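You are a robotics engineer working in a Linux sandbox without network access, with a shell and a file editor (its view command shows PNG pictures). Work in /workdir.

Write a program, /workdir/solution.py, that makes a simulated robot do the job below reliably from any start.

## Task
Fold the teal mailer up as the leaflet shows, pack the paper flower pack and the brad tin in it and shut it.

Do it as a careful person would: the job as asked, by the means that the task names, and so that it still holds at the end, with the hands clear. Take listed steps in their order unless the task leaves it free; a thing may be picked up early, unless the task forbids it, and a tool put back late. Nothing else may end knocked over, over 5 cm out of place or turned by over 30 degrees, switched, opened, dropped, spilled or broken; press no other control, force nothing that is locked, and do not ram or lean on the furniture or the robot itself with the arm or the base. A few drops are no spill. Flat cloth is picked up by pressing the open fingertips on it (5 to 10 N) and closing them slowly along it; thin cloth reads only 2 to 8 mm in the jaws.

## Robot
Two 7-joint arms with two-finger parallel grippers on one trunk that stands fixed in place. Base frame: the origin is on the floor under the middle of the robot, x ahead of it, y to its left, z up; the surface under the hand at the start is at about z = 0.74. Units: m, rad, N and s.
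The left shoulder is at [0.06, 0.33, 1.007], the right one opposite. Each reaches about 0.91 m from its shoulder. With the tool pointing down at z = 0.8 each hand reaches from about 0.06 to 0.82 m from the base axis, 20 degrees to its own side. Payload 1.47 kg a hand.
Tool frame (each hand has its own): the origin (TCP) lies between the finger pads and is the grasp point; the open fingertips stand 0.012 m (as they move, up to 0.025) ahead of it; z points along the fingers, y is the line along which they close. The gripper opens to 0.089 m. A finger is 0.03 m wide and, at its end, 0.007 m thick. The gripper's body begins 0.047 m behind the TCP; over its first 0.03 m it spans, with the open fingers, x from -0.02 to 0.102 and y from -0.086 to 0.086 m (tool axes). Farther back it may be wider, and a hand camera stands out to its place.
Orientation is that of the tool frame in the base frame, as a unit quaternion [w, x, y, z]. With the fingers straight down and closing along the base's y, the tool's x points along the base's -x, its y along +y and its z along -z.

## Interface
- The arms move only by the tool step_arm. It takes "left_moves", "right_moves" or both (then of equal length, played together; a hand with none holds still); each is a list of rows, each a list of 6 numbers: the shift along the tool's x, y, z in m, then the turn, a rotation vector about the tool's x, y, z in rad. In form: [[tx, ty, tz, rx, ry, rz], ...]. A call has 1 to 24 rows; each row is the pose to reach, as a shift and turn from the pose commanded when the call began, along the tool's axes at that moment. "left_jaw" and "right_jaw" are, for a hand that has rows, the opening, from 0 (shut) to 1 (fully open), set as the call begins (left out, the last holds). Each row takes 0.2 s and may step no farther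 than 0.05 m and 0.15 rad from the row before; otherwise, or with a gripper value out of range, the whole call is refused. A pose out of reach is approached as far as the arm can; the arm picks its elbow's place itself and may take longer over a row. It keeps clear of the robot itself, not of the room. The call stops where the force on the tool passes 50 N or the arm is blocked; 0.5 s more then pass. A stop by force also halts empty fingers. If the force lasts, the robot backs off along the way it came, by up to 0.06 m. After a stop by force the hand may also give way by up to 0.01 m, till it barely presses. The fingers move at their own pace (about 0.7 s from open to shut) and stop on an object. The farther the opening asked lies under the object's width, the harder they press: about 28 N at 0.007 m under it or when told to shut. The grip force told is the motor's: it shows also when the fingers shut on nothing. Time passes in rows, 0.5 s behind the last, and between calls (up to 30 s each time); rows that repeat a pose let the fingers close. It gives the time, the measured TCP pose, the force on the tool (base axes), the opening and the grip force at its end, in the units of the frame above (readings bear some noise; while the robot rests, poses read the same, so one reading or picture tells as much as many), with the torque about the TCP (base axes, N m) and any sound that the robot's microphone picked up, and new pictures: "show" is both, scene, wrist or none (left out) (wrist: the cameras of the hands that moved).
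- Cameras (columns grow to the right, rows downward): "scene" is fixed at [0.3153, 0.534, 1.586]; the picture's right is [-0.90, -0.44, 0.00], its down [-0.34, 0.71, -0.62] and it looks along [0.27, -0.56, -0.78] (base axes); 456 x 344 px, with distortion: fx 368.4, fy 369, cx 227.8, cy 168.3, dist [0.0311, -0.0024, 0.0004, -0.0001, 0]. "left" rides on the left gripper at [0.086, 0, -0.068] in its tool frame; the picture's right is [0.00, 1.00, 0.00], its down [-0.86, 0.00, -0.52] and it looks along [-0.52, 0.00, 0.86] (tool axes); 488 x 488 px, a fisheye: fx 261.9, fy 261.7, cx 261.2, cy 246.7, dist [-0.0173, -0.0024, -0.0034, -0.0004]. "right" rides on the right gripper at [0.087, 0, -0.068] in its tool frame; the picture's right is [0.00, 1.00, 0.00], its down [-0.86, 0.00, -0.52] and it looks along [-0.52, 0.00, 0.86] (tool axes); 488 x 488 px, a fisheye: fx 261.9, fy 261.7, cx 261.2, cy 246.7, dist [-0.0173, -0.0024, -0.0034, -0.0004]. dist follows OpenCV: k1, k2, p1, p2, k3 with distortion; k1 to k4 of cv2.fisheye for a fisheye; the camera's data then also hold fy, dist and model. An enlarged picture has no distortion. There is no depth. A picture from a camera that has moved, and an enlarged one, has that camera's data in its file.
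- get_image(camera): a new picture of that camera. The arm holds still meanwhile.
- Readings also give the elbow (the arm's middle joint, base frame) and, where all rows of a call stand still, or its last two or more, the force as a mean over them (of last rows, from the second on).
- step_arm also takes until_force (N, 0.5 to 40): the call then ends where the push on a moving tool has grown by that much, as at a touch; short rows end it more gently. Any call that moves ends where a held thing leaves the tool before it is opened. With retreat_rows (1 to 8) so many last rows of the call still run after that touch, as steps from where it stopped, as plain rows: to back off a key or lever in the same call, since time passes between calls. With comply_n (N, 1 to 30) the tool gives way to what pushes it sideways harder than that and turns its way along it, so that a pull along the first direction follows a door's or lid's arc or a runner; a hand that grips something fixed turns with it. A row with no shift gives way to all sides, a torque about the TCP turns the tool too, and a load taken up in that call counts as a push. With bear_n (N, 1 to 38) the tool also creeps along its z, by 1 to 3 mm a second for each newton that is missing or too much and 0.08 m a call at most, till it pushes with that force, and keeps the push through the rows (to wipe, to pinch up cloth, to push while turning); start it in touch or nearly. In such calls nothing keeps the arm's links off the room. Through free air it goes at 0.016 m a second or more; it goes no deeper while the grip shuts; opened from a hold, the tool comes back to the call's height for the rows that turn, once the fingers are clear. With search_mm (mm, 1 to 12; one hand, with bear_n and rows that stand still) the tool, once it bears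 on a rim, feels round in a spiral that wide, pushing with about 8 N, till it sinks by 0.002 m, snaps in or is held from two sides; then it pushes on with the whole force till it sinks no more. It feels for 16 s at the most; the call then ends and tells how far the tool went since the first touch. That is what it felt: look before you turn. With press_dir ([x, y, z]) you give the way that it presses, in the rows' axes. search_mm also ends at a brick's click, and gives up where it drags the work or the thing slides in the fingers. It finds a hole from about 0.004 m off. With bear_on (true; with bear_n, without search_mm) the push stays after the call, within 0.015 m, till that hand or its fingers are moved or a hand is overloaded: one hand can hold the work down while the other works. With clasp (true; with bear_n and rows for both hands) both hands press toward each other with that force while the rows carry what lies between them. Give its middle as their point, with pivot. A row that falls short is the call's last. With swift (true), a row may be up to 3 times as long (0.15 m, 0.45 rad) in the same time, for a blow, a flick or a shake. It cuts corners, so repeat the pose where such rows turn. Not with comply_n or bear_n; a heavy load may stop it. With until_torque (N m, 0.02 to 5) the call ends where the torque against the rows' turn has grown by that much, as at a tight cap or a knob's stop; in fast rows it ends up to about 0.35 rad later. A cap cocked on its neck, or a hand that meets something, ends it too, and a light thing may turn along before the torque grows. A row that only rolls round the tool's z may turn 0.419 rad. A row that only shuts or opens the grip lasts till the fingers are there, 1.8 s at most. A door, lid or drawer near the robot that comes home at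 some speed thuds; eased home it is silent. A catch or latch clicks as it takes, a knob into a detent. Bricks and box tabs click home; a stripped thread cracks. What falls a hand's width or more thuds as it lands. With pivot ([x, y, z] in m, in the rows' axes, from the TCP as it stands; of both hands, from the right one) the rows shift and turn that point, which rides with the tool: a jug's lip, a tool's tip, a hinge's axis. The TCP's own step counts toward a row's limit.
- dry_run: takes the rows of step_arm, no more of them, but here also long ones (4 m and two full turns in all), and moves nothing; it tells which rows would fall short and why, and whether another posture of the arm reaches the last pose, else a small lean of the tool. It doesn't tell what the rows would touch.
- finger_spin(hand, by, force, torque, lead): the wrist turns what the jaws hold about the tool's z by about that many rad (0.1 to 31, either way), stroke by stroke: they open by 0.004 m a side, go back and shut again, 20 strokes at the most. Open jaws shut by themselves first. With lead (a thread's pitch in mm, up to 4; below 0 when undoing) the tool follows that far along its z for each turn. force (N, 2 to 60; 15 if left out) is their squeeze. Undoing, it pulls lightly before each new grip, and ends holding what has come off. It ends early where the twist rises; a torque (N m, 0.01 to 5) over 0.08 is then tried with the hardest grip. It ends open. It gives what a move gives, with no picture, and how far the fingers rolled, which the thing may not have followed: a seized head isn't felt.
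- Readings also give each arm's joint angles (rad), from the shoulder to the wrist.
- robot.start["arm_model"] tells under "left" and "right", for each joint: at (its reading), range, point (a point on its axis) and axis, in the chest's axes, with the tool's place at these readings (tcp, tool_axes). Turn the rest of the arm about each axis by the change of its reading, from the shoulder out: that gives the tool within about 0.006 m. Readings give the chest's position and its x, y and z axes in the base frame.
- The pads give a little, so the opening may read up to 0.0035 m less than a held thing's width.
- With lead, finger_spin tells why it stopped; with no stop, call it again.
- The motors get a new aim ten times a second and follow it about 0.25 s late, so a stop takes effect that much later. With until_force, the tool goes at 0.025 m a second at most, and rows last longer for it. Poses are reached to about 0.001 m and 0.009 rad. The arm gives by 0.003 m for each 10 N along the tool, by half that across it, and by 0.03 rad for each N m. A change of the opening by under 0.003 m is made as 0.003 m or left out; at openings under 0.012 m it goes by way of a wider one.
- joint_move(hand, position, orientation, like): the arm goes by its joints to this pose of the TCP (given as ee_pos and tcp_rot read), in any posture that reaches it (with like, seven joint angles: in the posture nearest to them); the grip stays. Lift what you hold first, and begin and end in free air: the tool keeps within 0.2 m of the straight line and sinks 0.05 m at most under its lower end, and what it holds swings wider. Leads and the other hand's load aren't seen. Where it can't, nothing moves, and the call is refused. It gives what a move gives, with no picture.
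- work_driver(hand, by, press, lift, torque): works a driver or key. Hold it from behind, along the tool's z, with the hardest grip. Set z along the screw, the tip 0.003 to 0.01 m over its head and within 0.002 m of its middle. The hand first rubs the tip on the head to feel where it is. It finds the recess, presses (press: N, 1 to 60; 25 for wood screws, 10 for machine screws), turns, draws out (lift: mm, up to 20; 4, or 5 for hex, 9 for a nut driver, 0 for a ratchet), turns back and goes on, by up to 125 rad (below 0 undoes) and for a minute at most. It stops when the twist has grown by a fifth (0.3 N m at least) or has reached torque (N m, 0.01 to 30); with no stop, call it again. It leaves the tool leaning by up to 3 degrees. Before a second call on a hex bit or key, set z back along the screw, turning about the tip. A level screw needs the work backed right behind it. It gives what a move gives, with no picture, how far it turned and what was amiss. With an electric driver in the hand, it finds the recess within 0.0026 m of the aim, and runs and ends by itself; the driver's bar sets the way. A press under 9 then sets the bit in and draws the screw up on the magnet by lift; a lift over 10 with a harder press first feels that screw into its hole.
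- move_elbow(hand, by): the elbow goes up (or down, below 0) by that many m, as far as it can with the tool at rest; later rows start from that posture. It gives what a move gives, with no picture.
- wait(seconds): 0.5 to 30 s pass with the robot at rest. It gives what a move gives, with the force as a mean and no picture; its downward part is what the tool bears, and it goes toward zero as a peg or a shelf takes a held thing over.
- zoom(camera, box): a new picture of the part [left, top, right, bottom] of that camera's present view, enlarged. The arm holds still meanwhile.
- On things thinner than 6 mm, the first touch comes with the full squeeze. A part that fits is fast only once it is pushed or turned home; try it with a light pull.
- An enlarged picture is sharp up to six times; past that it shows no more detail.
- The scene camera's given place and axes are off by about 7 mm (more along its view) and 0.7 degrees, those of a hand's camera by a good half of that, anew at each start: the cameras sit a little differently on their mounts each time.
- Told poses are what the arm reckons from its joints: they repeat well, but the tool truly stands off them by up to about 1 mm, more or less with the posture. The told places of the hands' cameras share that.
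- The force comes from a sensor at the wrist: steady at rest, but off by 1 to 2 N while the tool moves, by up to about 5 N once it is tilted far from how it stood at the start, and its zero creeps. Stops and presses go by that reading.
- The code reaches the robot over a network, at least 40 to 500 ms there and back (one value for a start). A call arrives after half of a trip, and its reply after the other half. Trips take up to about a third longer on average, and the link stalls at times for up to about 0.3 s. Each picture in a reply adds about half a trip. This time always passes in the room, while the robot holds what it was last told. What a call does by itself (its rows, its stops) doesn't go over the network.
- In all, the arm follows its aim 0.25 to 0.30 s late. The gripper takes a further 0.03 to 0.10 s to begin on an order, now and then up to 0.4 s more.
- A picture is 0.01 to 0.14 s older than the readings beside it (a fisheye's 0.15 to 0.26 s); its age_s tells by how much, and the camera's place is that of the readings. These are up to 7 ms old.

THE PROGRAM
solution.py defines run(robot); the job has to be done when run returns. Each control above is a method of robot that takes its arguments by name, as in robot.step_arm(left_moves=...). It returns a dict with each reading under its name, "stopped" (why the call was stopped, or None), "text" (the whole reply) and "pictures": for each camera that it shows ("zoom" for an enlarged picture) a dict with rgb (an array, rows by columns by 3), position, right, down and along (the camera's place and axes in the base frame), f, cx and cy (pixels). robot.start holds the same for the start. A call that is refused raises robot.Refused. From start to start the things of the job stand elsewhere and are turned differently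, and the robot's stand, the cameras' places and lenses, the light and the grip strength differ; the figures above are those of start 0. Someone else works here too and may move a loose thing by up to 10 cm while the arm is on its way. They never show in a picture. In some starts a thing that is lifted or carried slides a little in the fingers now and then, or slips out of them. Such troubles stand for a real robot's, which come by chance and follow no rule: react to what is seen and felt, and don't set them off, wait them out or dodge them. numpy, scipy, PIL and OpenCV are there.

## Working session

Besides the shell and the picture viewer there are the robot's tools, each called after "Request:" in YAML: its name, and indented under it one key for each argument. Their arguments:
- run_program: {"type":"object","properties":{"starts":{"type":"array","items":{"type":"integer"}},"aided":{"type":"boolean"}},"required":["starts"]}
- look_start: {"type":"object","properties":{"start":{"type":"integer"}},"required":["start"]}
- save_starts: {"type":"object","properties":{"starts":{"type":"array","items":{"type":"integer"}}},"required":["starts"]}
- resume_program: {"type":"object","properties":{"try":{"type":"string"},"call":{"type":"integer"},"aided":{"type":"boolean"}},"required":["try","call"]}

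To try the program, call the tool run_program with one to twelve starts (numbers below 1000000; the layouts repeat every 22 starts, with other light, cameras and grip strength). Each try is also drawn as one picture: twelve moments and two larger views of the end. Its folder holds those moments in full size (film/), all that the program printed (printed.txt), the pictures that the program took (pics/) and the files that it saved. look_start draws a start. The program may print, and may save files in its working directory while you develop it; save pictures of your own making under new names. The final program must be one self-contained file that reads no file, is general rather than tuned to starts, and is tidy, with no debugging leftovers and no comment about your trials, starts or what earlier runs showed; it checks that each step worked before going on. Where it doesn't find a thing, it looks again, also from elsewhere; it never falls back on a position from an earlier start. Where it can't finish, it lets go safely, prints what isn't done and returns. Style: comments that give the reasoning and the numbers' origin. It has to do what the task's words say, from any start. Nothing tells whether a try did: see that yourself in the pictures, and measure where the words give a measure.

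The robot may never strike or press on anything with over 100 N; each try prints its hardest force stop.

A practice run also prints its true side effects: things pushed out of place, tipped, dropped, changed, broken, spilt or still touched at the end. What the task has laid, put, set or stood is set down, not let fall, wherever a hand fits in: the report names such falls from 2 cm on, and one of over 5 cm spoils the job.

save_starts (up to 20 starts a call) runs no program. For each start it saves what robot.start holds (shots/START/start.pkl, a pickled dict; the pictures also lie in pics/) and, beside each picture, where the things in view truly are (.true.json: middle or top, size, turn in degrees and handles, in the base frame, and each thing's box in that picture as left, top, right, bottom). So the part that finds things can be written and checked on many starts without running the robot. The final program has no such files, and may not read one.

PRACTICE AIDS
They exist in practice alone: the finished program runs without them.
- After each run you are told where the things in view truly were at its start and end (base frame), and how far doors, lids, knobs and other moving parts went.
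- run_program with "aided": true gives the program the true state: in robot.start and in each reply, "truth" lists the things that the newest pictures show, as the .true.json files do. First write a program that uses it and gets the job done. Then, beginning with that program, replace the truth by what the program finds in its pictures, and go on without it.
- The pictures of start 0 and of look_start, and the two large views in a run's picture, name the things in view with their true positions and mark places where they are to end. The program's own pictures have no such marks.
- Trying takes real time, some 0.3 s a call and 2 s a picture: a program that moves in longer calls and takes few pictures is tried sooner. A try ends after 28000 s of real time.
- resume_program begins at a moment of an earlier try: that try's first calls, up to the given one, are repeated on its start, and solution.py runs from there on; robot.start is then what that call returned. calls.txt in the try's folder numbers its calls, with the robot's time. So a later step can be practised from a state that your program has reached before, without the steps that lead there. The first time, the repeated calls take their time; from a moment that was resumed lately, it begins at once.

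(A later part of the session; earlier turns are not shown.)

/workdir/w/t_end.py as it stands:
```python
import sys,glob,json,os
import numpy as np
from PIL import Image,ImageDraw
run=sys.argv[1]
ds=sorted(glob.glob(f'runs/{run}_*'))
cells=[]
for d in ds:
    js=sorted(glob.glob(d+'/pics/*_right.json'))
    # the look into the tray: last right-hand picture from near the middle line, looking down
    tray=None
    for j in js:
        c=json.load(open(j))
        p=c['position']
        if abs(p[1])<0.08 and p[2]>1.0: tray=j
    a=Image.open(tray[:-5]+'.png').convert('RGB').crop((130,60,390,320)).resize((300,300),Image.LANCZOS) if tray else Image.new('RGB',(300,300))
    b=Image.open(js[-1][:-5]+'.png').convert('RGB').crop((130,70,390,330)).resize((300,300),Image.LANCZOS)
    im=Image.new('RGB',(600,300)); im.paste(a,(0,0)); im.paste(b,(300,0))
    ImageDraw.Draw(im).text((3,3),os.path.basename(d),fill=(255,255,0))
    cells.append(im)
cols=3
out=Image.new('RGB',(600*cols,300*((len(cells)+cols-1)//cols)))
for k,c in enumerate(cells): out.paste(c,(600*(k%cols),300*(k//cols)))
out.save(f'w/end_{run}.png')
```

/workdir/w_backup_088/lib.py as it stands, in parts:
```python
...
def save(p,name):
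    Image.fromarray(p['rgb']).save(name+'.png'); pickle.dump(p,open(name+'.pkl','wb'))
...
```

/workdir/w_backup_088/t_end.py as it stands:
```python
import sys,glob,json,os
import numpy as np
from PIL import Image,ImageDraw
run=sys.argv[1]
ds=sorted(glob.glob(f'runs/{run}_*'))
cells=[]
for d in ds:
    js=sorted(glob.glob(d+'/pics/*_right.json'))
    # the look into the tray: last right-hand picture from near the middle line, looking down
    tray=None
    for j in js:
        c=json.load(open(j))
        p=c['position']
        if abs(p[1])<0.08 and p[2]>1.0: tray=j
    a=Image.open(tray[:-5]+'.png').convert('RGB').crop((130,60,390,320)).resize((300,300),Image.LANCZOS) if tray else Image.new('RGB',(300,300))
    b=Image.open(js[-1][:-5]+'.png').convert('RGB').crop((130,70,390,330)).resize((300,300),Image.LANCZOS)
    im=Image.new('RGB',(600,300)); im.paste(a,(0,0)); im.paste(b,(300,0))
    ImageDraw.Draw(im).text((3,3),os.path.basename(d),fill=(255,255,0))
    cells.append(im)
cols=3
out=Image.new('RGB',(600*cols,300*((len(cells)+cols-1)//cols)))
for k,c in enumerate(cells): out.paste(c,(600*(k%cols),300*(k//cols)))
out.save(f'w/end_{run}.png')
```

Request:
run_program:
  starts: [5001,5002,5003,5004,5005,5006,5007,5008,5009,5010,5011]
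  aided: false

```text
start 5001: the program ran to its end; ended at 1046 s after 526 calls; force stops 0; side effects: none; picture: runs/093_start5001/film.png
truly, at the start (base frame, m): teal mailer middle [0.551, -0.014, 0.741], turned -106.0 degrees; paper flower pack middle [0.539, 0.272, 0.749], turned -165.0 degrees; teal mailer inside top [0.555, -0.015, 0.743], turned -106.0 degrees; brad tin middle [0.574, -0.402, 0.749], turned -27.0 degrees; teal mailer left front ear middle [0.5, 0.113, 0.741], turned to -0.0 degrees (shut 90.0, open 0.0); teal mailer right inner wall middle [0.501, -0.193, 0.741], turned to 0.0 degrees (shut 90.0, open 0.0); teal mailer right wall top middle [0.51, -0.161, 0.741], turned to 0.0 degrees (shut 90.0, open 0.0); teal mailer front wall middle [0.47, 0.009, 0.741], turned to 0.0 degrees (shut 90.0, open 0.0); teal mailer left outer wall middle [0.583, 0.101, 0.741], turned to -0.0 degrees (shut 90.0, open 0.0); teal mailer left wall top middle [0.592, 0.134, 0.741], turned to 0.0 degrees (shut 90.0, open 0.0); teal mailer right outer wall middle [0.519, -0.128, 0.741], turned to -0.0 degrees (shut 90.0, open 0.0); teal mailer left inner wall middle [0.601, 0.166, 0.741], turned to 0.0 degrees (shut 90.0, open 0.0); teal mailer right back ear middle [0.601, -0.14, 0.741], turned to 0.0 degrees (shut 90.0, open 0.0); teal mailer right lid wing middle [0.685, -0.154, 0.741], turned to 0.0 degrees (shut 90.0, open 0.0); teal mailer right front ear middle [0.442, -0.096, 0.741], turned to -0.0 degrees (shut 90.0, open 0.0); teal mailer left back ear middle [0.659, 0.069, 0.741], turned to 0.0 degrees (shut 90.0, open 0.0)
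truly, at the end (base frame, m): teal mailer left wall top middle [0.495, 0.086, 0.802], turned to 90.7 degrees (shut 90.0, open 0.0); teal mailer right wall top middle [0.497, -0.084, 0.803], turned to 88.6 degrees (shut 90.0, open 0.0); teal mailer left outer wall middle [0.495, 0.089, 0.772], turned to 89.5 degrees (shut 90.0, open 0.0); teal mailer right outer wall middle [0.497, -0.088, 0.772], turned to 89.5 degrees (shut 90.0, open 0.0); teal mailer left lid wing middle [0.495, 0.078, 0.779], turned to 88.9 degrees (shut 90.0, open 0.0); teal mailer right lid wing middle [0.497, -0.076, 0.779], turned to 88.9 degrees (shut 90.0, open 0.0); teal mailer left inner wall middle [0.495, 0.082, 0.772], turned to 88.7 degrees (shut 90.0, open 0.0); teal mailer right inner wall middle [0.497, -0.08, 0.773], turned to 90.7 degrees (shut 90.0, open 0.0); teal mailer lid middle [0.496, 0.001, 0.802], turned to 89.8 degrees (shut 90.0, open 0.0); teal mailer back wall middle [0.549, 0.002, 0.772], turned to 91.3 degrees (shut 90.0, open 0.0); teal mailer front wall middle [0.442, 0.0, 0.772], turned to 89.1 degrees (shut 90.0, open 0.0); mailer leaflet middle [0.933, -0.13, 0.873], turned -94.0 degrees
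truly, parts that move: teal mailer left front ear turns from 90 (shut) to 0 (open) degrees: -0 at the start, -0.2 to 172 on the way, 89.5 at the end; teal mailer right inner wall turns from 90 (shut) to 0 (open) degrees: 0 at the start, 0 to 110 on the way, 90.7 at the end; teal mailer right wall top turns from 90 (shut) to 0 (open) degrees: 0 at the start, 0 to 99.3 on the way, 88.6 at the end; teal mailer front wall turns from 90 (shut) to 0 (open) degrees: 0 at the start, -0.1 to 90.9 on the way, 89.1 at the end; teal mailer left outer wall turns from 90 (shut) to 0 (open) degrees: -0 at the start, -1.1 to 90.4 on the way, 89.5 at the end; teal mailer left wall top turns from 90 (shut) to 0 (open) degrees: 0 at the start, 0 to 99.5 on the way, 90.7 at the end; teal mailer right outer wall turns from 90 (shut) to 0 (open) degrees: -0 at the start, -0 to 90.4 on the way, 89.5 at the end; teal mailer left inner wall turns from 90 (shut) to 0 (open) degrees: 0 at the start, 0 to 110 on the way, 88.7 at the end

start 5002: the program ran to its end; ended at 922 s after 531 calls; force stops 0; side effects: none; picture: runs/093_start5002/film.png
truly, at the start (base frame, m): teal mailer middle [0.51, -0.024, 0.741], turned -82.0 degrees; paper flower pack middle [0.509, 0.353, 0.749], turned -17.0 degrees; teal mailer inside top [0.514, -0.024, 0.743], turned -82.0 degrees; brad tin middle [0.579, -0.311, 0.749], turned 151.0 degrees; teal mailer left inner wall middle [0.485, 0.16, 0.741], turned to 0.0 degrees (shut 90.0, open 0.0); teal mailer left wall top middle [0.49, 0.127, 0.741], turned to 0.0 degrees (shut 90.0, open 0.0); teal mailer left outer wall middle [0.494, 0.094, 0.741], turned to -0.0 degrees (shut 90.0, open 0.0); teal mailer left back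 ear middle [0.577, 0.094, 0.741], turned to 0.0 degrees (shut 90.0, open 0.0); teal mailer left front ear middle [0.414, 0.072, 0.741], turned to -0.0 degrees (shut 90.0, open 0.0); teal mailer left lid wing middle [0.662, 0.097, 0.741], turned to 0.0 degrees (shut 90.0, open 0.0); teal mailer back wall middle [0.593, -0.013, 0.741], turned to -0.0 degrees (shut 90.0, open 0.0); teal mailer right front ear middle [0.442, -0.143, 0.741], turned to -0.0 degrees (shut 90.0, open 0.0); teal mailer front wall middle [0.427, -0.035, 0.741], turned to 0.0 degrees (shut 90.0, open 0.0); teal mailer right inner wall middle [0.535, -0.209, 0.741], turned to 0.0 degrees (shut 90.0, open 0.0); teal mailer right wall top middle [0.53, -0.176, 0.741], turned to 0.0 degrees (shut 90.0, open 0.0); teal mailer right outer wall middle [0.526, -0.142, 0.741], turned to -0.0 degrees (shut 90.0, open 0.0)
truly, at the end (base frame, m): teal mailer left wall top middle [0.492, 0.085, 0.803], turned to 90.1 degrees (shut 90.0, open 0.0); teal mailer right wall top middle [0.497, -0.085, 0.803], turned to 88.4 degrees (shut 90.0, open 0.0); teal mailer left outer wall middle [0.492, 0.089, 0.772], turned to 89.5 degrees (shut 90.0, open 0.0); teal mailer right outer wall middle [0.497, -0.088, 0.772], turned to 89.5 degrees (shut 90.0, open 0.0); teal mailer left lid wing middle [0.492, 0.078, 0.779], turned to 88.9 degrees (shut 90.0, open 0.0); teal mailer right lid wing middle [0.497, -0.077, 0.779], turned to 88.9 degrees (shut 90.0, open 0.0); teal mailer left inner wall middle [0.492, 0.082, 0.773], turned to 89.2 degrees (shut 90.0, open 0.0); teal mailer right inner wall middle [0.497, -0.081, 0.773], turned to 91.0 degrees (shut 90.0, open 0.0); teal mailer lid middle [0.495, 0.0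, 0.801], turned to 89.9 degrees (shut 90.0, open 0.0); teal mailer back wall middle [0.547, 0.002, 0.772], turned to 91.2 degrees (shut 90.0, open 0.0); teal mailer tuck flap middle [0.443, -0.001, 0.773], turned to 89.7 degrees (shut 90.0, open 0.0); teal mailer front wall middle [0.44, -0.001, 0.772], turned to 89.1 degrees (shut 90.0, open 0.0)
truly, parts that move: teal mailer left inner wall turns from 90 (shut) to 0 (open) degrees: 0 at the start, 0 to 109.7 on the way, 89.2 at the end; teal mailer left wall top turns from 90 (shut) to 0 (open) degrees: 0 at the start, 0 to 99.2 on the way, 90.1 at the end; teal mailer left outer wall turns from 90 (shut) to 0 (open) degrees: -0 at the start, -1.1 to 90.4 on the way, 89.5 at the end; teal mailer left back ear turns from 90 (shut) to 0 (open) degrees: 0 at the start, -0.4 to 172 on the way, 89.5 at the end; teal mailer left front ear turns from 90 (shut) to 0 (open) degrees: -0 at the start, -0.1 to 172 on the way, 89.5 at the end; teal mailer left lid wing turns from 90 (shut) to 0 (open) degrees: 0 at the start, -0.1 to 91.1 on the way, 88.9 at the end; teal mailer back wall turns from 90 (shut) to 0 (open) degrees: -0 at the start, -0 to 136.5 on the way, 91.2 at the end; teal mailer right front ear turns from 90 (shut) to 0 (open) degrees: -0 at the start, -0 to 172 on the way, 89.5 at the end

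start 5003: the program ran to its end; ended at 935 s after 528 calls; force stops 0; side effects: none; picture: runs/093_start5003/film.png
truly, at the start (base frame, m): teal mailer middle [0.598, 0.08, 0.741], turned -57.0 degrees; paper flower pack middle [0.664, 0.335, 0.749], turned -38.0 degrees; teal mailer inside top [0.601, 0.083, 0.743], turned -57.0 degrees; brad tin middle [0.627, -0.219, 0.749], turned -178.0 degrees; teal mailer left front ear middle [0.469, 0.127, 0.741], turned to -0.0 degrees (shut 90.0, open 0.0); teal mailer left inner wall middle [0.497, 0.237, 0.741], turned to 0.0 degrees (shut 90.0, open 0.0); teal mailer left wall top middle [0.515, 0.209, 0.741], turned to 0.0 degrees (shut 90.0, open 0.0); teal mailer left outer wall middle [0.533, 0.18, 0.741], turned to -0.0 degrees (shut 90.0, open 0.0); teal mailer front wall middle [0.527, 0.035, 0.741], turned to 0.0 degrees (shut 90.0, open 0.0); teal mailer left back ear middle [0.608, 0.216, 0.741], turned to 0.0 degrees (shut 90.0, open 0.0); teal mailer back wall middle [0.668, 0.126, 0.741], turned to -0.0 degrees (shut 90.0, open 0.0); teal mailer left lid wing middle [0.684, 0.254, 0.741], turned to 0.0 degrees (shut 90.0, open 0.0); teal mailer right front ear middle [0.587, -0.055, 0.741], turned to -0.0 degrees (shut 90.0, open 0.0)
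truly, at the end (base frame, m): teal mailer right wall top middle [0.508, -0.086, 0.803], turned to 89.4 degrees (shut 90.0, open 0.0); teal mailer left wall top middle [0.508, 0.084, 0.803], turned to 87.5 degrees (shut 90.0, open 0.0); teal mailer right outer wall middle [0.508, -0.09, 0.772], turned to 89.5 degrees (shut 90.0, open 0.0); teal mailer left outer wall middle [0.508, 0.088, 0.772], turned to 89.5 degrees (shut 90.0, open 0.0); teal mailer right lid wing middle [0.508, -0.078, 0.779], turned to 88.9 degrees (shut 90.0, open 0.0); teal mailer left lid wing middle [0.509, 0.076, 0.779], turned to 88.9 degrees (shut 90.0, open 0.0); teal mailer right inner wall middle [0.508, -0.082, 0.773], turned to 90.0 degrees (shut 90.0, open 0.0); teal mailer left inner wall middle [0.508, 0.08, 0.773], turned to 91.8 degrees (shut 90.0, open 0.0); teal mailer lid middle [0.508, -0.001, 0.802], turned to 89.8 degrees (shut 90.0, open 0.0); teal mailer tuck flap middle [0.457, -0.001, 0.774], turned to 89.8 degrees (shut 90.0, open 0.0); teal mailer back wall middle [0.561, -0.001, 0.772], turned to 91.3 degrees (shut 90.0, open 0.0); teal mailer front wall middle [0.454, -0.001, 0.772], turned to 89.1 degrees (shut 90.0, open 0.0)
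truly, parts that move: teal mailer left front ear turns from 90 (shut) to 0 (open) degrees: -0 at the start, -0.1 to 172 on the way, 89.5 at the end; teal mailer left inner wall turns from 90 (shut) to 0 (open) degrees: 0 at the start, 0 to 109.8 on the way, 91.8 at the end; teal mailer left wall top turns from 90 (shut) to 0 (open) degrees: 0 at the start, 0 to 99.1 on the way, 87.5 at the end; teal mailer left outer wall turns from 90 (shut) to 0 (open) degrees: -0 at the start, -1 to 90.4 on the way, 89.5 at the end; teal mailer front wall turns from 90 (shut) to 0 (open) degrees: 0 at the start, -0.2 to 95.7 on the way, 89.1 at the end; teal mailer left back ear turns from 90 (shut) to 0 (open) degrees: 0 at the start, -0.3 to 172 on the way, 89.5 at the end; teal mailer back wall turns from 90 (shut) to 0 (open) degrees: -0 at the start, -1.1 to 136.5 on the way, 91.3 at the end; teal mailer left lid wing turns from 90 (shut) to 0 (open) degrees: 0 at the start, -0.5 to 91.1 on the way, 88.9 at the end

start 5004: the program ran to its end; ended at 991 s after 532 calls; force stops 0; side effects: none; picture: runs/093_start5004/film.png
truly, at the start (base frame, m): teal mailer middle [0.461, 0.081, 0.741], turned -77.0 degrees; paper flower pack middle [0.538, 0.397, 0.749], turned -59.0 degrees; teal mailer inside top [0.465, 0.082, 0.743], turned -77.0 degrees; brad tin middle [0.489, -0.297, 0.749], turned -149.0 degrees; teal mailer right inner wall middle [0.503, -0.101, 0.741], turned to 0.0 degrees (shut 90.0, open 0.0); teal mailer right wall top middle [0.495, -0.068, 0.741], turned to 0.0 degrees (shut 90.0, open 0.0); teal mailer right front ear middle [0.405, -0.044, 0.741], turned to -0.0 degrees (shut 90.0, open 0.0); teal mailer right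 outer wall middle [0.488, -0.035, 0.741], turned to -0.0 degrees (shut 90.0, open 0.0); teal mailer right back ear middle [0.566, -0.006, 0.741], turned to 0.0 degrees (shut 90.0, open 0.0); teal mailer front wall middle [0.379, 0.062, 0.741], turned to 0.0 degrees (shut 90.0, open 0.0); teal mailer left inner wall middle [0.419, 0.262, 0.741], turned to 0.0 degrees (shut 90.0, open 0.0); teal mailer left wall top middle [0.426, 0.229, 0.741], turned to 0.0 degrees (shut 90.0, open 0.0); teal mailer back wall middle [0.543, 0.1, 0.741], turned to -0.0 degrees (shut 90.0, open 0.0); teal mailer right lid wing middle [0.646, 0.022, 0.741], turned to 0.0 degrees (shut 90.0, open 0.0); teal mailer left outer wall middle [0.434, 0.197, 0.741], turned to -0.0 degrees (shut 90.0, open 0.0); teal mailer left front ear middle [0.356, 0.168, 0.741], turned to -0.0 degrees (shut 90.0, open 0.0)
truly, at the end (base frame, m): teal mailer left wall top middle [0.491, 0.087, 0.803], turned to 88.9 degrees (shut 90.0, open 0.0); teal mailer right wall top middle [0.495, -0.083, 0.803], turned to 89.8 degrees (shut 90.0, open 0.0); teal mailer left outer wall middle [0.491, 0.09, 0.772], turned to 89.5 degrees (shut 90.0, open 0.0); teal mailer right outer wall middle [0.496, -0.087, 0.772], turned to 89.5 degrees (shut 90.0, open 0.0); teal mailer left lid wing middle [0.492, 0.079, 0.779], turned to 88.9 degrees (shut 90.0, open 0.0); teal mailer right lid wing middle [0.496, -0.076, 0.779], turned to 88.9 degrees (shut 90.0, open 0.0); teal mailer left inner wall middle [0.492, 0.083, 0.773], turned to 90.5 degrees (shut 90.0, open 0.0); teal mailer right inner wall middle [0.495, -0.08, 0.773], turned to 89.5 degrees (shut 90.0, open 0.0); teal mailer lid middle [0.494, 0.002,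 0.801], turned to 90.3 degrees (shut 90.0, open 0.0); teal mailer back wall middle [0.546, 0.003, 0.772], turned to 91.3 degrees (shut 90.0, open 0.0); teal mailer front wall middle [0.439, 0.001, 0.772], turned to 89.1 degrees (shut 90.0, open 0.0); mailer leaflet middle [0.909, 0.055, 0.873], turned -89.0 degrees
truly, parts that move: teal mailer right inner wall turns from 90 (shut) to 0 (open) degrees: 0 at the start, 0 to 109.6 on the way, 89.5 at the end; teal mailer right wall top turns from 90 (shut) to 0 (open) degrees: 0 at the start, 0 to 98.6 on the way, 89.8 at the end; teal mailer right front ear turns from 90 (shut) to 0 (open) degrees: -0 at the start, -0 to 172 on the way, 89.5 at the end; teal mailer right outer wall turns from 90 (shut) to 0 (open) degrees: -0 at the start, -0 to 90.4 on the way, 89.5 at the end; teal mailer right back ear turns from 90 (shut) to 0 (open) degrees: 0 at the start, 0 to 170.5 on the way, 89.5 at the end; teal mailer front wall turns from 90 (shut) to 0 (open) degrees: 0 at the start, -0.1 to 90.9 on the way, 89.1 at the end; teal mailer left inner wall turns from 90 (shut) to 0 (open) degrees: 0 at the start, 0 to 109.9 on the way, 90.5 at the end; teal mailer left wall top turns from 90 (shut) to 0 (open) degrees: 0 at the start, 0 to 99.2 on the way, 88.9 at the end

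start 5005: the program ran to its end; ended at 946 s after 529 calls; force stops 0; side effects: none; picture: runs/093_start5005/film.png
truly, at the start (base frame, m): teal mailer middle [0.491, -0.131, 0.741], turned -90.0 degrees; paper flower pack middle [0.537, 0.154, 0.749], turned 13.0 degrees; teal mailer inside top [0.495, -0.131, 0.743], turned -90.0 degrees; brad tin middle [0.531, -0.4, 0.749], turned -105.0 degrees; teal mailer left wall top middle [0.492, 0.022, 0.741], turned to 0.0 degrees (shut 90.0, open 0.0); teal mailer left inner wall middle [0.493, 0.055, 0.741], turned to 0.0 degrees (shut 90.0, open 0.0); teal mailer left outer wall middle [0.492, -0.012, 0.741], turned to -0.0 degrees (shut 90.0, open 0.0); teal mailer left front ear middle [0.409, -0.022, 0.741], turned to -0.0 degrees (shut 90.0, open 0.0); teal mailer left back ear middle [0.575, -0.023, 0.741], turned to 0.0 degrees (shut 90.0, open 0.0); teal mailer front wall middle [0.407, -0.13, 0.741], turned to 0.0 degrees (shut 90.0, open 0.0); teal mailer right front ear middle [0.408, -0.238, 0.741], turned to -0.0 degrees (shut 90.0, open 0.0); teal mailer back wall middle [0.575, -0.131, 0.741], turned to -0.0 degrees (shut 90.0, open 0.0); teal mailer right outer wall middle [0.49, -0.25, 0.741], turned to -0.0 degrees (shut 90.0, open 0.0); teal mailer right wall top middle [0.49, -0.283, 0.741], turned to 0.0 degrees (shut 90.0, open 0.0); teal mailer left lid wing middle [0.659, -0.033, 0.741], turned to 0.0 degrees (shut 90.0, open 0.0); teal mailer right inner wall middle [0.49, -0.317, 0.741], turned to 0.0 degrees (shut 90.0, open 0.0)
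truly, at the end (base frame, m): teal mailer left wall top middle [0.491, 0.087, 0.803], turned to 88.1 degrees (shut 90.0, open 0.0); teal mailer right wall top middle [0.494, -0.084, 0.803], turned to 86.6 degrees (shut 90.0, open 0.0); teal mailer left outer wall middle [0.491, 0.09, 0.772], turned to 89.5 degrees (shut 90.0, open 0.0); teal mailer left lid wing middle [0.492, 0.079, 0.779], turned to 88.9 degrees (shut 90.0, open 0.0); teal mailer right outer wall middle [0.494, -0.087, 0.772], turned to 89.6 degrees (shut 90.0, open 0.0); teal mailer left inner wall middle [0.491, 0.083, 0.773], turned to 91.2 degrees (shut 90.0, open 0.0); teal mailer right lid wing middle [0.494, -0.076, 0.779], turned to 88.9 degrees (shut 90.0, open 0.0); teal mailer right inner wall middle [0.494, -0.08, 0.773], turned to 92.7 degrees (shut 90.0, open 0.0); teal mailer lid middle [0.493, 0.002, 0.802], turned to 89.7 degrees (shut 90.0, open 0.0); teal mailer back wall middle [0.545, 0.002, 0.772], turned to 91.2 degrees (shut 90.0, open 0.0); teal mailer front wall middle [0.439, 0.001, 0.772], turned to 89.1 degrees (shut 90.0, open 0.0); mailer leaflet middle [0.91, -0.067, 0.873], turned -96.0 degrees
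truly, parts that move: teal mailer left wall top turns from 90 (shut) to 0 (open) degrees: 0 at the start, 0 to 99.1 on the way, 88.1 at the end; teal mailer left inner wall turns from 90 (shut) to 0 (open) degrees: 0 at the start, 0 to 108.5 on the way, 91.2 at the end; teal mailer left outer wall turns from 90 (shut) to 0 (open) degrees: -0 at the start, -1.1 to 90.4 on the way, 89.5 at the end; teal mailer left front ear turns from 90 (shut) to 0 (open) degrees: -0 at the start, -0.1 to 172 on the way, 89.5 at the end; teal mailer left back ear turns from 90 (shut) to 0 (open) degrees: 0 at the start, -0.4 to 172 on the way, 89.5 at the end; teal mailer front wall turns from 90 (shut) to 0 (open) degrees: 0 at the start, 0 to 91.9 on the way, 89.1 at the end; teal mailer right front ear turns from 90 (shut) to 0 (open) degrees: -0 at the start, -0 to 172 on the way, 89.5 at the end; teal mailer back wall turns from 90 (shut) to 0 (open) degrees: -0 at the start, -0 to 136.6 on the way, 91.2 at the end

start 5006: the program ran to its end; ended at 898 s after 511 calls; force stops 0; side effects: none; picture: runs/093_start5006/film.png
truly, at the start (base frame, m): teal mailer middle [0.595, -0.079, 0.741], turned -94.0 degrees; paper flower pack middle [0.592, 0.265, 0.749], turned -92.0 degrees; teal mailer inside top [0.599, -0.08, 0.743], turned -94.0 degrees; brad tin middle [0.676, -0.352, 0.749], turned -164.0 degrees; teal mailer left front ear middle [0.52, 0.034, 0.741], turned to -0.0 degrees (shut 90.0, open 0.0); teal mailer right inner wall middle [0.584, -0.265, 0.741], turned to 0.0 degrees (shut 90.0, open 0.0); teal mailer right wall top middle [0.586, -0.232, 0.741], turned to 0.0 degrees (shut 90.0, open 0.0); teal mailer left inner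 wall middle [0.607, 0.106, 0.741], turned to 0.0 degrees (shut 90.0, open 0.0); teal mailer left wall top middle [0.605, 0.073, 0.741], turned to 0.0 degrees (shut 90.0, open 0.0); teal mailer right outer wall middle [0.588, -0.198, 0.741], turned to -0.0 degrees (shut 90.0, open 0.0); teal mailer left outer wall middle [0.603, 0.039, 0.741], turned to -0.0 degrees (shut 90.0, open 0.0); teal mailer right front ear middle [0.506, -0.183, 0.741], turned to -0.0 degrees (shut 90.0, open 0.0); teal mailer right back ear middle [0.671, -0.193, 0.741], turned to 0.0 degrees (shut 90.0, open 0.0); teal mailer front wall middle [0.512, -0.074, 0.741], turned to 0.0 degrees (shut 90.0, open 0.0); teal mailer left back ear middle [0.685, 0.024, 0.741], turned to 0.0 degrees (shut 90.0, open 0.0); teal mailer back wall middle [0.679, -0.085, 0.741], turned to -0.0 degrees (shut 90.0, open 0.0)
truly, at the end (base frame, m): teal mailer right wall top middle [0.509, -0.086, 0.803], turned to 88.5 degrees (shut 90.0, open 0.0); teal mailer left wall top middle [0.504, 0.085, 0.803], turned to 88.3 degrees (shut 90.0, open 0.0); teal mailer right outer wall middle [0.509, -0.089, 0.772], turned to 89.5 degrees (shut 90.0, open 0.0); teal mailer left outer wall middle [0.503, 0.088, 0.772], turned to 89.5 degrees (shut 90.0, open 0.0); teal mailer right lid wing middle [0.509, -0.078, 0.779], turned to 88.9 degrees (shut 90.0, open 0.0); teal mailer left lid wing middle [0.504, 0.077, 0.779], turned to 88.9 degrees (shut 90.0, open 0.0); teal mailer right inner wall middle [0.509, -0.082, 0.773], turned to 90.9 degrees (shut 90.0, open 0.0); teal mailer left inner wall middle [0.504, 0.081, 0.773], turned to 91.1 degrees (shut 90.0, open 0.0); teal mailer lid middle [0.506, 0.0,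 0.802], turned to 89.7 degrees (shut 90.0, open 0.0); teal mailer tuck flap middle [0.455, -0.002, 0.774], turned to 89.9 degrees (shut 90.0, open 0.0); teal mailer back wall middle [0.559, 0.001, 0.772], turned to 91.3 degrees (shut 90.0, open 0.0); teal mailer front wall middle [0.452, -0.002, 0.772], turned to 89.1 degrees (shut 90.0, open 0.0)
truly, parts that move: teal mailer left front ear turns from 90 (shut) to 0 (open) degrees: -0 at the start, -0 to 172 on the way, 89.5 at the end; teal mailer right inner wall turns from 90 (shut) to 0 (open) degrees: 0 at the start, 0 to 99.3 on the way, 90.9 at the end; teal mailer right wall top turns from 90 (shut) to 0 (open) degrees: 0 at the start, 0 to 99 on the way, 88.5 at the end; teal mailer left inner wall turns from 90 (shut) to 0 (open) degrees: 0 at the start, 0 to 99.2 on the way, 91.1 at the end; teal mailer left wall top turns from 90 (shut) to 0 (open) degrees: 0 at the start, 0 to 98.9 on the way, 88.3 at the end; teal mailer right outer wall turns from 90 (shut) to 0 (open) degrees: -0 at the start, -0 to 90.4 on the way, 89.5 at the end; teal mailer left outer wall turns from 90 (shut) to 0 (open) degrees: -0 at the start, -1 to 90.4 on the way, 89.5 at the end; teal mailer right front ear turns from 90 (shut) to 0 (open) degrees: -0 at the start, -0 to 172 on the way, 89.5 at the end

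start 5007: the program ran to its end; ended at 1037 s after 530 calls; force stops 0; side effects: none; picture: runs/093_start5007/film.png
truly, at the start (base frame, m): teal mailer middle [0.536, -0.007, 0.741], turned -84.0 degrees; paper flower pack middle [0.558, 0.322, 0.749], turned 82.0 degrees; teal mailer inside top [0.54, -0.007, 0.743], turned -84.0 degrees; brad tin middle [0.56, -0.358, 0.749], turned 81.0 degrees; teal mailer left front ear middle [0.442, 0.092, 0.741], turned to -0.0 degrees (shut 90.0, open 0.0); teal mailer left inner wall middle [0.516, 0.178, 0.741], turned to 0.0 degrees (shut 90.0, open 0.0); teal mailer left wall top middle [0.519, 0.145, 0.741], turned to 0.0 degrees (shut 90.0, open 0.0); teal mailer left outer wall middle [0.523, 0.111, 0.741], turned to -0.0 degrees (shut 90.0, open 0.0); teal mailer front wall middle [0.453, -0.016, 0.741], turned to 0.0 degrees (shut 90.0, open 0.0); teal mailer right front ear middle [0.465, -0.124, 0.741], turned to -0.0 degrees (shut 90.0, open 0.0); teal mailer left back ear middle [0.606, 0.11, 0.741], turned to 0.0 degrees (shut 90.0, open 0.0); teal mailer right inner wall middle [0.556, -0.192, 0.741], turned to 0.0 degrees (shut 90.0, open 0.0); teal mailer right wall top middle [0.552, -0.159, 0.741], turned to 0.0 degrees (shut 90.0, open 0.0); teal mailer right outer wall middle [0.549, -0.125, 0.741], turned to -0.0 degrees (shut 90.0, open 0.0); teal mailer back wall middle [0.62, 0.002, 0.741], turned to -0.0 degrees (shut 90.0, open 0.0); teal mailer left lid wing middle [0.691, 0.11, 0.741], turned to 0.0 degrees (shut 90.0, open 0.0)
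truly, at the end (base frame, m): teal mailer right wall top middle [0.497, -0.087, 0.802], turned to 91.5 degrees (shut 90.0, open 0.0); teal mailer left wall top middle [0.495, 0.084, 0.802], turned to 92.2 degrees (shut 90.0, open 0.0); teal mailer right outer wall middle [0.497, -0.09, 0.772], turned to 89.6 degrees (shut 90.0, open 0.0); teal mailer left outer wall middle [0.495, 0.087, 0.772], turned to 89.6 degrees (shut 90.0, open 0.0); teal mailer right lid wing middle [0.497, -0.079, 0.779], turned to 88.9 degrees (shut 90.0, open 0.0); teal mailer left lid wing middle [0.495, 0.076, 0.779], turned to 88.9 degrees (shut 90.0, open 0.0); teal mailer right inner wall middle [0.497, -0.083, 0.772], turned to 87.8 degrees (shut 90.0, open 0.0); teal mailer left inner wall middle [0.495, 0.08, 0.772], turned to 87.1 degrees (shut 90.0, open 0.0); teal mailer lid middle [0.496, -0.002, 0.801], turned to 90.0 degrees (shut 90.0, open 0.0); teal mailer back wall middle [0.549, -0.001, 0.772], turned to 91.3 degrees (shut 90.0, open 0.0); teal mailer front wall middle [0.442, -0.002, 0.772], turned to 89.1 degrees (shut 90.0, open 0.0)
truly, parts that move: teal mailer left front ear turns from 90 (shut) to 0 (open) degrees: -0 at the start, -0 to 172 on the way, 89.5 at the end; teal mailer left inner wall turns from 90 (shut) to 0 (open) degrees: 0 at the start, 0 to 99.2 on the way, 87.1 at the end; teal mailer left wall top turns from 90 (shut) to 0 (open) degrees: 0 at the start, 0 to 99.4 on the way, 92.2 at the end; teal mailer left outer wall turns from 90 (shut) to 0 (open) degrees: -0 at the start, -0.9 to 90.4 on the way, 89.6 at the end; teal mailer front wall turns from 90 (shut) to 0 (open) degrees: 0 at the start, -0.1 to 90.8 on the way, 89.1 at the end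; teal mailer right front ear turns from 90 (shut) to 0 (open) degrees: -0 at the start, -0 to 172 on the way, 89.5 at the end; teal mailer left back ear turns from 90 (shut) to 0 (open) degrees: 0 at the start, -0.2 to 172 on the way, 89.5 at the end; teal mailer right inner wall turns from 90 (shut) to 0 (open) degrees: 0 at the start, 0 to 109.1 on the way, 87.8 at the end

start 5008: the program ran to its end; ended at 1054 s after 605 calls; force stops 0; side effects: none; picture: runs/093_start5008/film.png
truly, at the start (base frame, m): teal mailer middle [0.595, 0.042, 0.741], turned -96.0 degrees; paper flower pack middle [0.651, 0.362, 0.749], turned 169.0 degrees; teal mailer inside top [0.599, 0.041, 0.743], turned -96.0 degrees; brad tin middle [0.676, -0.166, 0.749], turned -83.0 degrees; teal mailer right inner wall middle [0.574, -0.143, 0.741], turned to 0.0 degrees (shut 90.0, open 0.0); teal mailer right wall top middle [0.578, -0.11, 0.741], turned to 0.0 degrees (shut 90.0, open 0.0); teal mailer right outer wall middle [0.582, -0.077, 0.741], turned to -0.0 degrees (shut 90.0, open 0.0); teal mailer right back ear middle [0.665, -0.075, 0.741], turned to 0.0 degrees (shut 90.0, open 0.0); teal mailer right front ear middle [0.501, -0.057, 0.741], turned to -0.0 degrees (shut 90.0, open 0.0); teal mailer right lid wing middle [0.749, -0.075, 0.741], turned to 0.0 degrees (shut 90.0, open 0.0); teal mailer back wall middle [0.678, 0.033, 0.741], turned to -0.0 degrees (shut 90.0, open 0.0); teal mailer front wall middle [0.511, 0.051, 0.741], turned to 0.0 degrees (shut 90.0, open 0.0); teal mailer lid middle [0.76, 0.023, 0.741], turned to -0.0 degrees (shut 90.0, open 0.0); teal mailer left front ear middle [0.524, 0.159, 0.741], turned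 to -0.0 degrees (shut 90.0, open 0.0); teal mailer left wall top middle [0.611, 0.194, 0.741], turned to 0.0 degrees (shut 90.0, open 0.0); teal mailer left inner wall middle [0.615, 0.227, 0.741], turned to 0.0 degrees (shut 90.0, open 0.0)
truly, at the end (base frame, m): teal mailer right wall top middle [0.502, -0.088, 0.803], turned to 90.3 degrees (shut 90.0, open 0.0); teal mailer left wall top middle [0.51, 0.082, 0.802], turned to 90.5 degrees (shut 90.0, open 0.0); teal mailer right outer wall middle [0.502, -0.092, 0.772], turned to 89.5 degrees (shut 90.0, open 0.0); teal mailer right lid wing middle [0.503, -0.081, 0.779], turned to 89.0 degrees (shut 90.0, open 0.0); teal mailer left outer wall middle [0.51, 0.085, 0.772], turned to 89.5 degrees (shut 90.0, open 0.0); teal mailer right inner wall middle [0.502, -0.085, 0.773], turned to 89.0 degrees (shut 90.0, open 0.0); teal mailer left lid wing middle [0.511, 0.074, 0.779], turned to 88.9 degrees (shut 90.0, open 0.0); teal mailer left inner wall middle [0.51, 0.078, 0.772], turned to 88.8 degrees (shut 90.0, open 0.0); teal mailer lid middle [0.506, -0.003, 0.801], turned to 90.5 degrees (shut 90.0, open 0.0); teal mailer back wall middle [0.559, -0.006, 0.772], turned to 91.2 degrees (shut 90.0, open 0.0); teal mailer front wall middle [0.452, -0.001, 0.772], turned to 89.1 degrees (shut 90.0, open 0.0)
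truly, parts that move: teal mailer right inner wall turns from 90 (shut) to 0 (open) degrees: 0 at the start, 0 to 99.1 on the way, 89 at the end; teal mailer right wall top turns from 90 (shut) to 0 (open) degrees: 0 at the start, 0 to 98.8 on the way, 90.3 at the end; teal mailer right outer wall turns from 90 (shut) to 0 (open) degrees: -0 at the start, -0 to 90.4 on the way, 89.5 at the end; teal mailer right back ear turns from 90 (shut) to 0 (open) degrees: 0 at the start, 0 to 172 on the way, 89.5 at the end; teal mailer right front ear turns from 90 (shut) to 0 (open) degrees: -0 at the start, -0 to 172 on the way, 89.5 at the end; teal mailer right lid wing turns from 90 (shut) to 0 (open) degrees: 0 at the start, -0.8 to 92.5 on the way, 89 at the end; teal mailer back wall turns from 90 (shut) to 0 (open) degrees: -0 at the start, -1 to 136.6 on the way, 91.2 at the end; teal mailer front wall turns from 90 (shut) to 0 (open) degrees: 0 at the start, -0.3 to 94.1 on the way, 89.1 at the end
on the way to look: stopped in row 6 (right hand): the arm was blocked (forearm on something outside); the commanded pose is now the measured one
on the way to look: stopped in row 3 (right hand): the arm was blocked (forearm on something outside); the commanded pose is now the measured one
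front wall up: stopped in row 2 (right hand): the arm was blocked (forearm on something outside); the commanded pose is now the measured one
on the way to look: stopped in row 2 (right hand): the arm was blocked (forearm on something outside); the commanded pose is now the measured one
front wall up: stopped in row 2 (right hand): the arm was blocked (forearm on something outside); the commanded pose is now the measured one

start 5009: the program ran to its end; ended at 921 s after 511 calls; force stops 0; side effects: none; picture: runs/093_start5009/film.png
truly, at the start (base frame, m): teal mailer middle [0.581, -0.195, 0.741], turned -89.0 degrees; paper flower pack middle [0.658, 0.215, 0.749], turned -37.0 degrees; teal mailer inside top [0.585, -0.195, 0.743], turned -89.0 degrees; brad tin middle [0.657, -0.462, 0.749], turned 10.0 degrees; teal mailer right front ear middle [0.501, -0.305, 0.741], turned to -0.0 degrees (shut 90.0, open 0.0); teal mailer right wall top middle [0.584, -0.348, 0.741], turned to 0.0 degrees (shut 90.0, open 0.0); teal mailer right inner wall middle [0.585, -0.381, 0.741], turned to 0.0 degrees (shut 90.0, open 0.0); teal mailer right outer wall middle [0.584, -0.314, 0.741], turned to -0.0 degrees (shut 90.0, open 0.0); teal mailer front wall middle [0.497, -0.197, 0.741], turned to 0.0 degrees (shut 90.0, open 0.0); teal mailer right back ear middle [0.666, -0.302, 0.741], turned to 0.0 degrees (shut 90.0, open 0.0); teal mailer back wall middle [0.665, -0.193, 0.741], turned to -0.0 degrees (shut 90.0, open 0.0); teal mailer right lid wing middle [0.75, -0.291, 0.741], turned to 0.0 degrees (shut 90.0, open 0.0); teal mailer left front ear middle [0.496, -0.089, 0.741], turned to -0.0 degrees (shut 90.0, open 0.0);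 teal mailer lid middle [0.747, -0.192, 0.741], turned to -0.0 degrees (shut 90.0, open 0.0); teal mailer left outer wall middle [0.578, -0.076, 0.741], turned to -0.0 degrees (shut 90.0, open 0.0); teal mailer left back ear middle [0.661, -0.085, 0.741], turned to 0.0 degrees (shut 90.0, open 0.0)
truly, at the end (base frame, m): teal mailer left wall top middle [0.504, 0.087, 0.802], turned to 90.6 degrees (shut 90.0, open 0.0); teal mailer right wall top middle [0.509, -0.084, 0.803], turned to 87.2 degrees (shut 90.0, open 0.0); teal mailer left outer wall middle [0.504, 0.09, 0.772], turned to 89.5 degrees (shut 90.0, open 0.0); teal mailer right outer wall middle [0.509, -0.087, 0.772], turned to 89.5 degrees (shut 90.0, open 0.0); teal mailer left lid wing middle [0.505, 0.079, 0.779], turned to 88.9 degrees (shut 90.0, open 0.0); teal mailer right lid wing middle [0.509, -0.076, 0.779], turned to 88.9 degrees (shut 90.0, open 0.0); teal mailer left inner wall middle [0.504, 0.083, 0.772], turned to 88.7 degrees (shut 90.0, open 0.0); teal mailer right inner wall middle [0.509, -0.08, 0.773], turned to 92.1 degrees (shut 90.0, open 0.0); teal mailer lid middle [0.507, 0.002, 0.802], turned to 89.7 degrees (shut 90.0, open 0.0); teal mailer back wall middle [0.559, 0.003, 0.772], turned to 91.3 degrees (shut 90.0, open 0.0); teal mailer tuck flap middle [0.456, 0.0, 0.774], turned to 89.9 degrees (shut 90.0, open 0.0); teal mailer front wall middle [0.453, 0.0, 0.772], turned to 89.1 degrees (shut 90.0, open 0.0)
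truly, parts that move: teal mailer right front ear turns from 90 (shut) to 0 (open) degrees: -0 at the start, -0 to 172 on the way, 89.5 at the end; teal mailer right wall top turns from 90 (shut) to 0 (open) degrees: 0 at the start, 0 to 98.4 on the way, 87.2 at the end; teal mailer right inner wall turns from 90 (shut) to 0 (open) degrees: 0 at the start, 0 to 109.4 on the way, 92.1 at the end; teal mailer right outer wall turns from 90 (shut) to 0 (open) degrees: -0 at the start, -0 to 90.4 on the way, 89.5 at the end; teal mailer front wall turns from 90 (shut) to 0 (open) degrees: 0 at the start, -0.2 to 92.5 on the way, 89.1 at the end; teal mailer right back ear turns from 90 (shut) to 0 (open) degrees: 0 at the start, 0 to 172 on the way, 89.5 at the end; teal mailer back wall turns from 90 (shut) to 0 (open) degrees: -0 at the start, -1.3 to 136.8 on the way, 91.3 at the end; teal mailer right lid wing turns from 90 (shut) to 0 (open) degrees: 0 at the start, 0 to 91.7 on the way, 88.9 at the end

start 5010: the program ran to its end; ended at 888 s after 511 calls; force stops 0; side effects: none; picture: runs/093_start5010/film.png
truly, at the start (base frame, m): teal mailer middle [0.554, -0.067, 0.741], turned -101.0 degrees; paper flower pack middle [0.607, 0.25, 0.749], turned -109.0 degrees; teal mailer inside top [0.558, -0.068, 0.743], turned -101.0 degrees; brad tin middle [0.677, -0.317, 0.749], turned -123.0 degrees; teal mailer right inner wall middle [0.519, -0.25, 0.741], turned to 0.0 degrees (shut 90.0, open 0.0); teal mailer right wall top middle [0.525, -0.218, 0.741], turned to 0.0 degrees (shut 90.0, open 0.0); teal mailer right front ear middle [0.452, -0.159, 0.741], turned to -0.0 degrees (shut 90.0, open 0.0); teal mailer right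 outer wall middle [0.532, -0.184, 0.741], turned to -0.0 degrees (shut 90.0, open 0.0); teal mailer right back ear middle [0.615, -0.189, 0.741], turned to 0.0 degrees (shut 90.0, open 0.0); teal mailer front wall middle [0.471, -0.052, 0.741], turned to 0.0 degrees (shut 90.0, open 0.0); teal mailer right lid wing middle [0.699, -0.196, 0.741], turned to 0.0 degrees (shut 90.0, open 0.0); teal mailer back wall middle [0.636, -0.083, 0.741], turned to -0.0 degrees (shut 90.0, open 0.0); teal mailer left front ear middle [0.493, 0.055, 0.741], turned to -0.0 degrees (shut 90.0, open 0.0); teal mailer lid middle [0.717, -0.098, 0.741], turned to -0.0 degrees (shut 90.0, open 0.0); teal mailer left wall top middle [0.582, 0.083, 0.741], turned to 0.0 degrees (shut 90.0, open 0.0); teal mailer left inner wall middle [0.588, 0.116, 0.741], turned to 0.0 degrees (shut 90.0, open 0.0)
truly, at the end (base frame, m): teal mailer left wall top middle [0.505, 0.087, 0.802], turned to 92.0 degrees (shut 90.0, open 0.0); teal mailer right wall top middle [0.509, -0.084, 0.803], turned to 89.4 degrees (shut 90.0, open 0.0); teal mailer left outer wall middle [0.504, 0.09, 0.772], turned to 89.6 degrees (shut 90.0, open 0.0); teal mailer right outer wall middle [0.509, -0.087, 0.772], turned to 89.5 degrees (shut 90.0, open 0.0); teal mailer left lid wing middle [0.505, 0.079, 0.779], turned to 88.9 degrees (shut 90.0, open 0.0); teal mailer right lid wing middle [0.509, -0.076, 0.779], turned to 88.9 degrees (shut 90.0, open 0.0); teal mailer left inner wall middle [0.505, 0.083, 0.772], turned to 87.4 degrees (shut 90.0, open 0.0); teal mailer right inner wall middle [0.509, -0.08, 0.773], turned to 90.0 degrees (shut 90.0, open 0.0); teal mailer lid middle [0.507, 0.002, 0.802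], turned to 89.5 degrees (shut 90.0, open 0.0); teal mailer back wall middle [0.56, 0.003, 0.772], turned to 91.3 degrees (shut 90.0, open 0.0); teal mailer front wall middle [0.453, 0.0, 0.772], turned to 89.1 degrees (shut 90.0, open 0.0)
truly, parts that move: teal mailer right inner wall turns from 90 (shut) to 0 (open) degrees: 0 at the start, 0 to 109.8 on the way, 90 at the end; teal mailer right wall top turns from 90 (shut) to 0 (open) degrees: 0 at the start, 0 to 99.2 on the way, 89.4 at the end; teal mailer right front ear turns from 90 (shut) to 0 (open) degrees: -0 at the start, -0 to 172 on the way, 89.5 at the end; teal mailer right outer wall turns from 90 (shut) to 0 (open) degrees: -0 at the start, -0 to 90.4 on the way, 89.5 at the end; teal mailer right back ear turns from 90 (shut) to 0 (open) degrees: 0 at the start, 0 to 171.9 on the way, 89.5 at the end; teal mailer front wall turns from 90 (shut) to 0 (open) degrees: 0 at the start, -0.1 to 93 on the way, 89.1 at the end; teal mailer right lid wing turns from 90 (shut) to 0 (open) degrees: 0 at the start, 0 to 91.8 on the way, 88.9 at the end; teal mailer back wall turns from 90 (shut) to 0 (open) degrees: -0 at the start, -1 to 136.8 on the way, 91.3 at the end

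start 5011: the program ran to its end; ended at 1162 s after 528 calls; force stops 0; side effects: none; picture: runs/093_start5011/film.png
truly, at the start (base frame, m): teal mailer middle [0.565, -0.209, 0.741], turned -72.0 degrees; paper flower pack middle [0.541, 0.163, 0.749], turned 57.0 degrees; teal mailer inside top [0.568, -0.208, 0.743], turned -72.0 degrees; brad tin middle [0.546, -0.395, 0.749], turned -18.0 degrees; teal mailer left inner wall middle [0.508, -0.032, 0.741], turned to 0.0 degrees (shut 90.0, open 0.0); teal mailer left wall top middle [0.518, -0.063, 0.741], turned to 0.0 degrees (shut 90.0, open 0.0); teal mailer left outer wall middle [0.528, -0.096, 0.741], turned to -0.0 degrees (shut 90.0, open 0.0); teal mailer left front ear middle [0.453, -0.131, 0.741], turned to -0.0 degrees (shut 90.0, open 0.0); teal mailer left back ear middle [0.61, -0.08, 0.741], turned to 0.0 degrees (shut 90.0, open 0.0); teal mailer front wall middle [0.485, -0.234, 0.741], turned to 0.0 degrees (shut 90.0, open 0.0); teal mailer left lid wing middle [0.693, -0.063, 0.741], turned to 0.0 degrees (shut 90.0, open 0.0); teal mailer right front ear middle [0.519, -0.337, 0.741], turned to -0.0 degrees (shut 90.0, open 0.0); teal mailer back wall middle [0.645, -0.183, 0.741], turned to -0.0 degrees (shut 90.0, open 0.0); teal mailer right outer wall middle [0.601, -0.322, 0.741], turned to -0.0 degrees (shut 90.0, open 0.0); teal mailer lid middle [0.723, -0.158, 0.741], turned to -0.0 degrees (shut 90.0, open 0.0); teal mailer right wall top middle [0.611, -0.354, 0.741], turned to 0.0 degrees (shut 90.0, open 0.0)
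truly, at the end (base frame, m): teal mailer left wall top middle [0.495, 0.089, 0.803], turned to 89.1 degrees (shut 90.0, open 0.0); teal mailer right wall top middle [0.497, -0.082, 0.803], turned to 87.4 degrees (shut 90.0, open 0.0); teal mailer left outer wall middle [0.495, 0.092, 0.772], turned to 89.5 degrees (shut 90.0, open 0.0); teal mailer left lid wing middle [0.495, 0.081, 0.779], turned to 88.9 degrees (shut 90.0, open 0.0); teal mailer right outer wall middle [0.497, -0.085, 0.772], turned to 89.5 degrees (shut 90.0, open 0.0); teal mailer left inner wall middle [0.495, 0.085, 0.773], turned to 90.3 degrees (shut 90.0, open 0.0); teal mailer right lid wing middle [0.497, -0.074, 0.779], turned to 88.9 degrees (shut 90.0, open 0.0); teal mailer right inner wall middle [0.497, -0.078, 0.773], turned to 92.0 degrees (shut 90.0, open 0.0); teal mailer lid middle [0.496, 0.003, 0.801], turned to 90.0 degrees (shut 90.0, open 0.0); teal mailer back wall middle [0.549, 0.004, 0.772], turned to 91.3 degrees (shut 90.0, open 0.0); teal mailer front wall middle [0.442, 0.003, 0.772], turned to 89.1 degrees (shut 90.0, open 0.0)
truly, parts that move: teal mailer left inner wall turns from 90 (shut) to 0 (open) degrees: 0 at the start, 0 to 110.3 on the way, 90.3 at the end; teal mailer left wall top turns from 90 (shut) to 0 (open) degrees: 0 at the start, 0 to 99.2 on the way, 89.1 at the end; teal mailer left outer wall turns from 90 (shut) to 0 (open) degrees: -0 at the start, -1 to 90.4 on the way, 89.5 at the end; teal mailer left front ear turns from 90 (shut) to 0 (open) degrees: -0 at the start, -0.1 to 172 on the way, 89.5 at the end; teal mailer left back ear turns from 90 (shut) to 0 (open) degrees: 0 at the start, -0.5 to 172 on the way, 89.5 at the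 end; teal mailer front wall turns from 90 (shut) to 0 (open) degrees: 0 at the start, 0 to 90.6 on the way, 89.1 at the end; teal mailer left lid wing turns from 90 (shut) to 0 (open) degrees: 0 at the start, -0.2 to 92.6 on the way, 88.9 at the end; teal mailer right front ear turns from 90 (shut) to 0 (open) degrees: -0 at the start, -0 to 172 on the way, 89.5 at the end
```

```bash
cd /workdir; python3 w/t_end.py 093; python3 -c "
from PIL import Image
im=Image.open('w/end_093.png'); im.resize((im.width*2//3,im.height*2//3)).save('w/end_093s.png')"; head -75 runs/093_start5008/calls.txt | awk '{printf "%s:%s:%s ", $1,$2,substr($4,1,1)}'; echo; ls runs/093_start5008/pics | grep png | head -24 | tr '\n' ' '
```

```text
1:2.6:s 2:2.6:g 3:2.7:g 4:4.8:s 5:4.9:g 6:5.0:g 7:8.0:s 8:9.9:s 9:9.9:g 10:10.1:g 11:13.6:s 12:14.7:s 13:15.9:j 14:17.2:j 15:18.4:j 16:21.9:j 17:23.5:s 18:23.6:g 19:23.6:g 20:29.7:s 21:30.6:j 22:31.5:j 23:33.1:s 24:33.2:g 25:33.3:g 26:36.7:s 27:38.0:j 28:39.4:j 29:42.0:s 30:43.0:s 31:43.0:g 32:44.4:s 33:44.4:g 34:45.5:s 35:48.0:s 36:49.8:s 37:52.7:s 38:53.5:s 39:55.0:s 40:56.6:s 41:57.8:s 42:60.4:s 43:61.3:j 44:62.5:j 45:63.7:j 46:64.8:j 47:66.5:s 48:66.5:g 49:66.6:g 50:72.3:s 51:73.2:j 52:74.0:j 53:75.7:s 54:75.7:g 55:75.8:g 56:78.9:s 57:81.1:j 58:83.2:j 59:85.4:j 60:87.6:j 61:90.4:s 62:92.3:s 63:94.1:s 64:94.9:s 65:96.8:s 66:97.6:s 67:98.8:s 68:99.8:s 69:101.3:s 70:102.7:s 71:104.1:s 72:105.5:s 73:106.9:s 74:108.5:s 75:109.9:s 
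000_left.png 000_right.png 000_scene.png 002_left.png 003_right.png 005_left.png 006_right.png 010_left.png 011_right.png 021_left.png 022_right.png 028_left.png 029_right.png 037_right.png 039_right.png 058_left.png 059_right.png 065_left.png 066_right.png 104_left.png 105_right.png 153_left.png 154_right.png 160_left.png 
```

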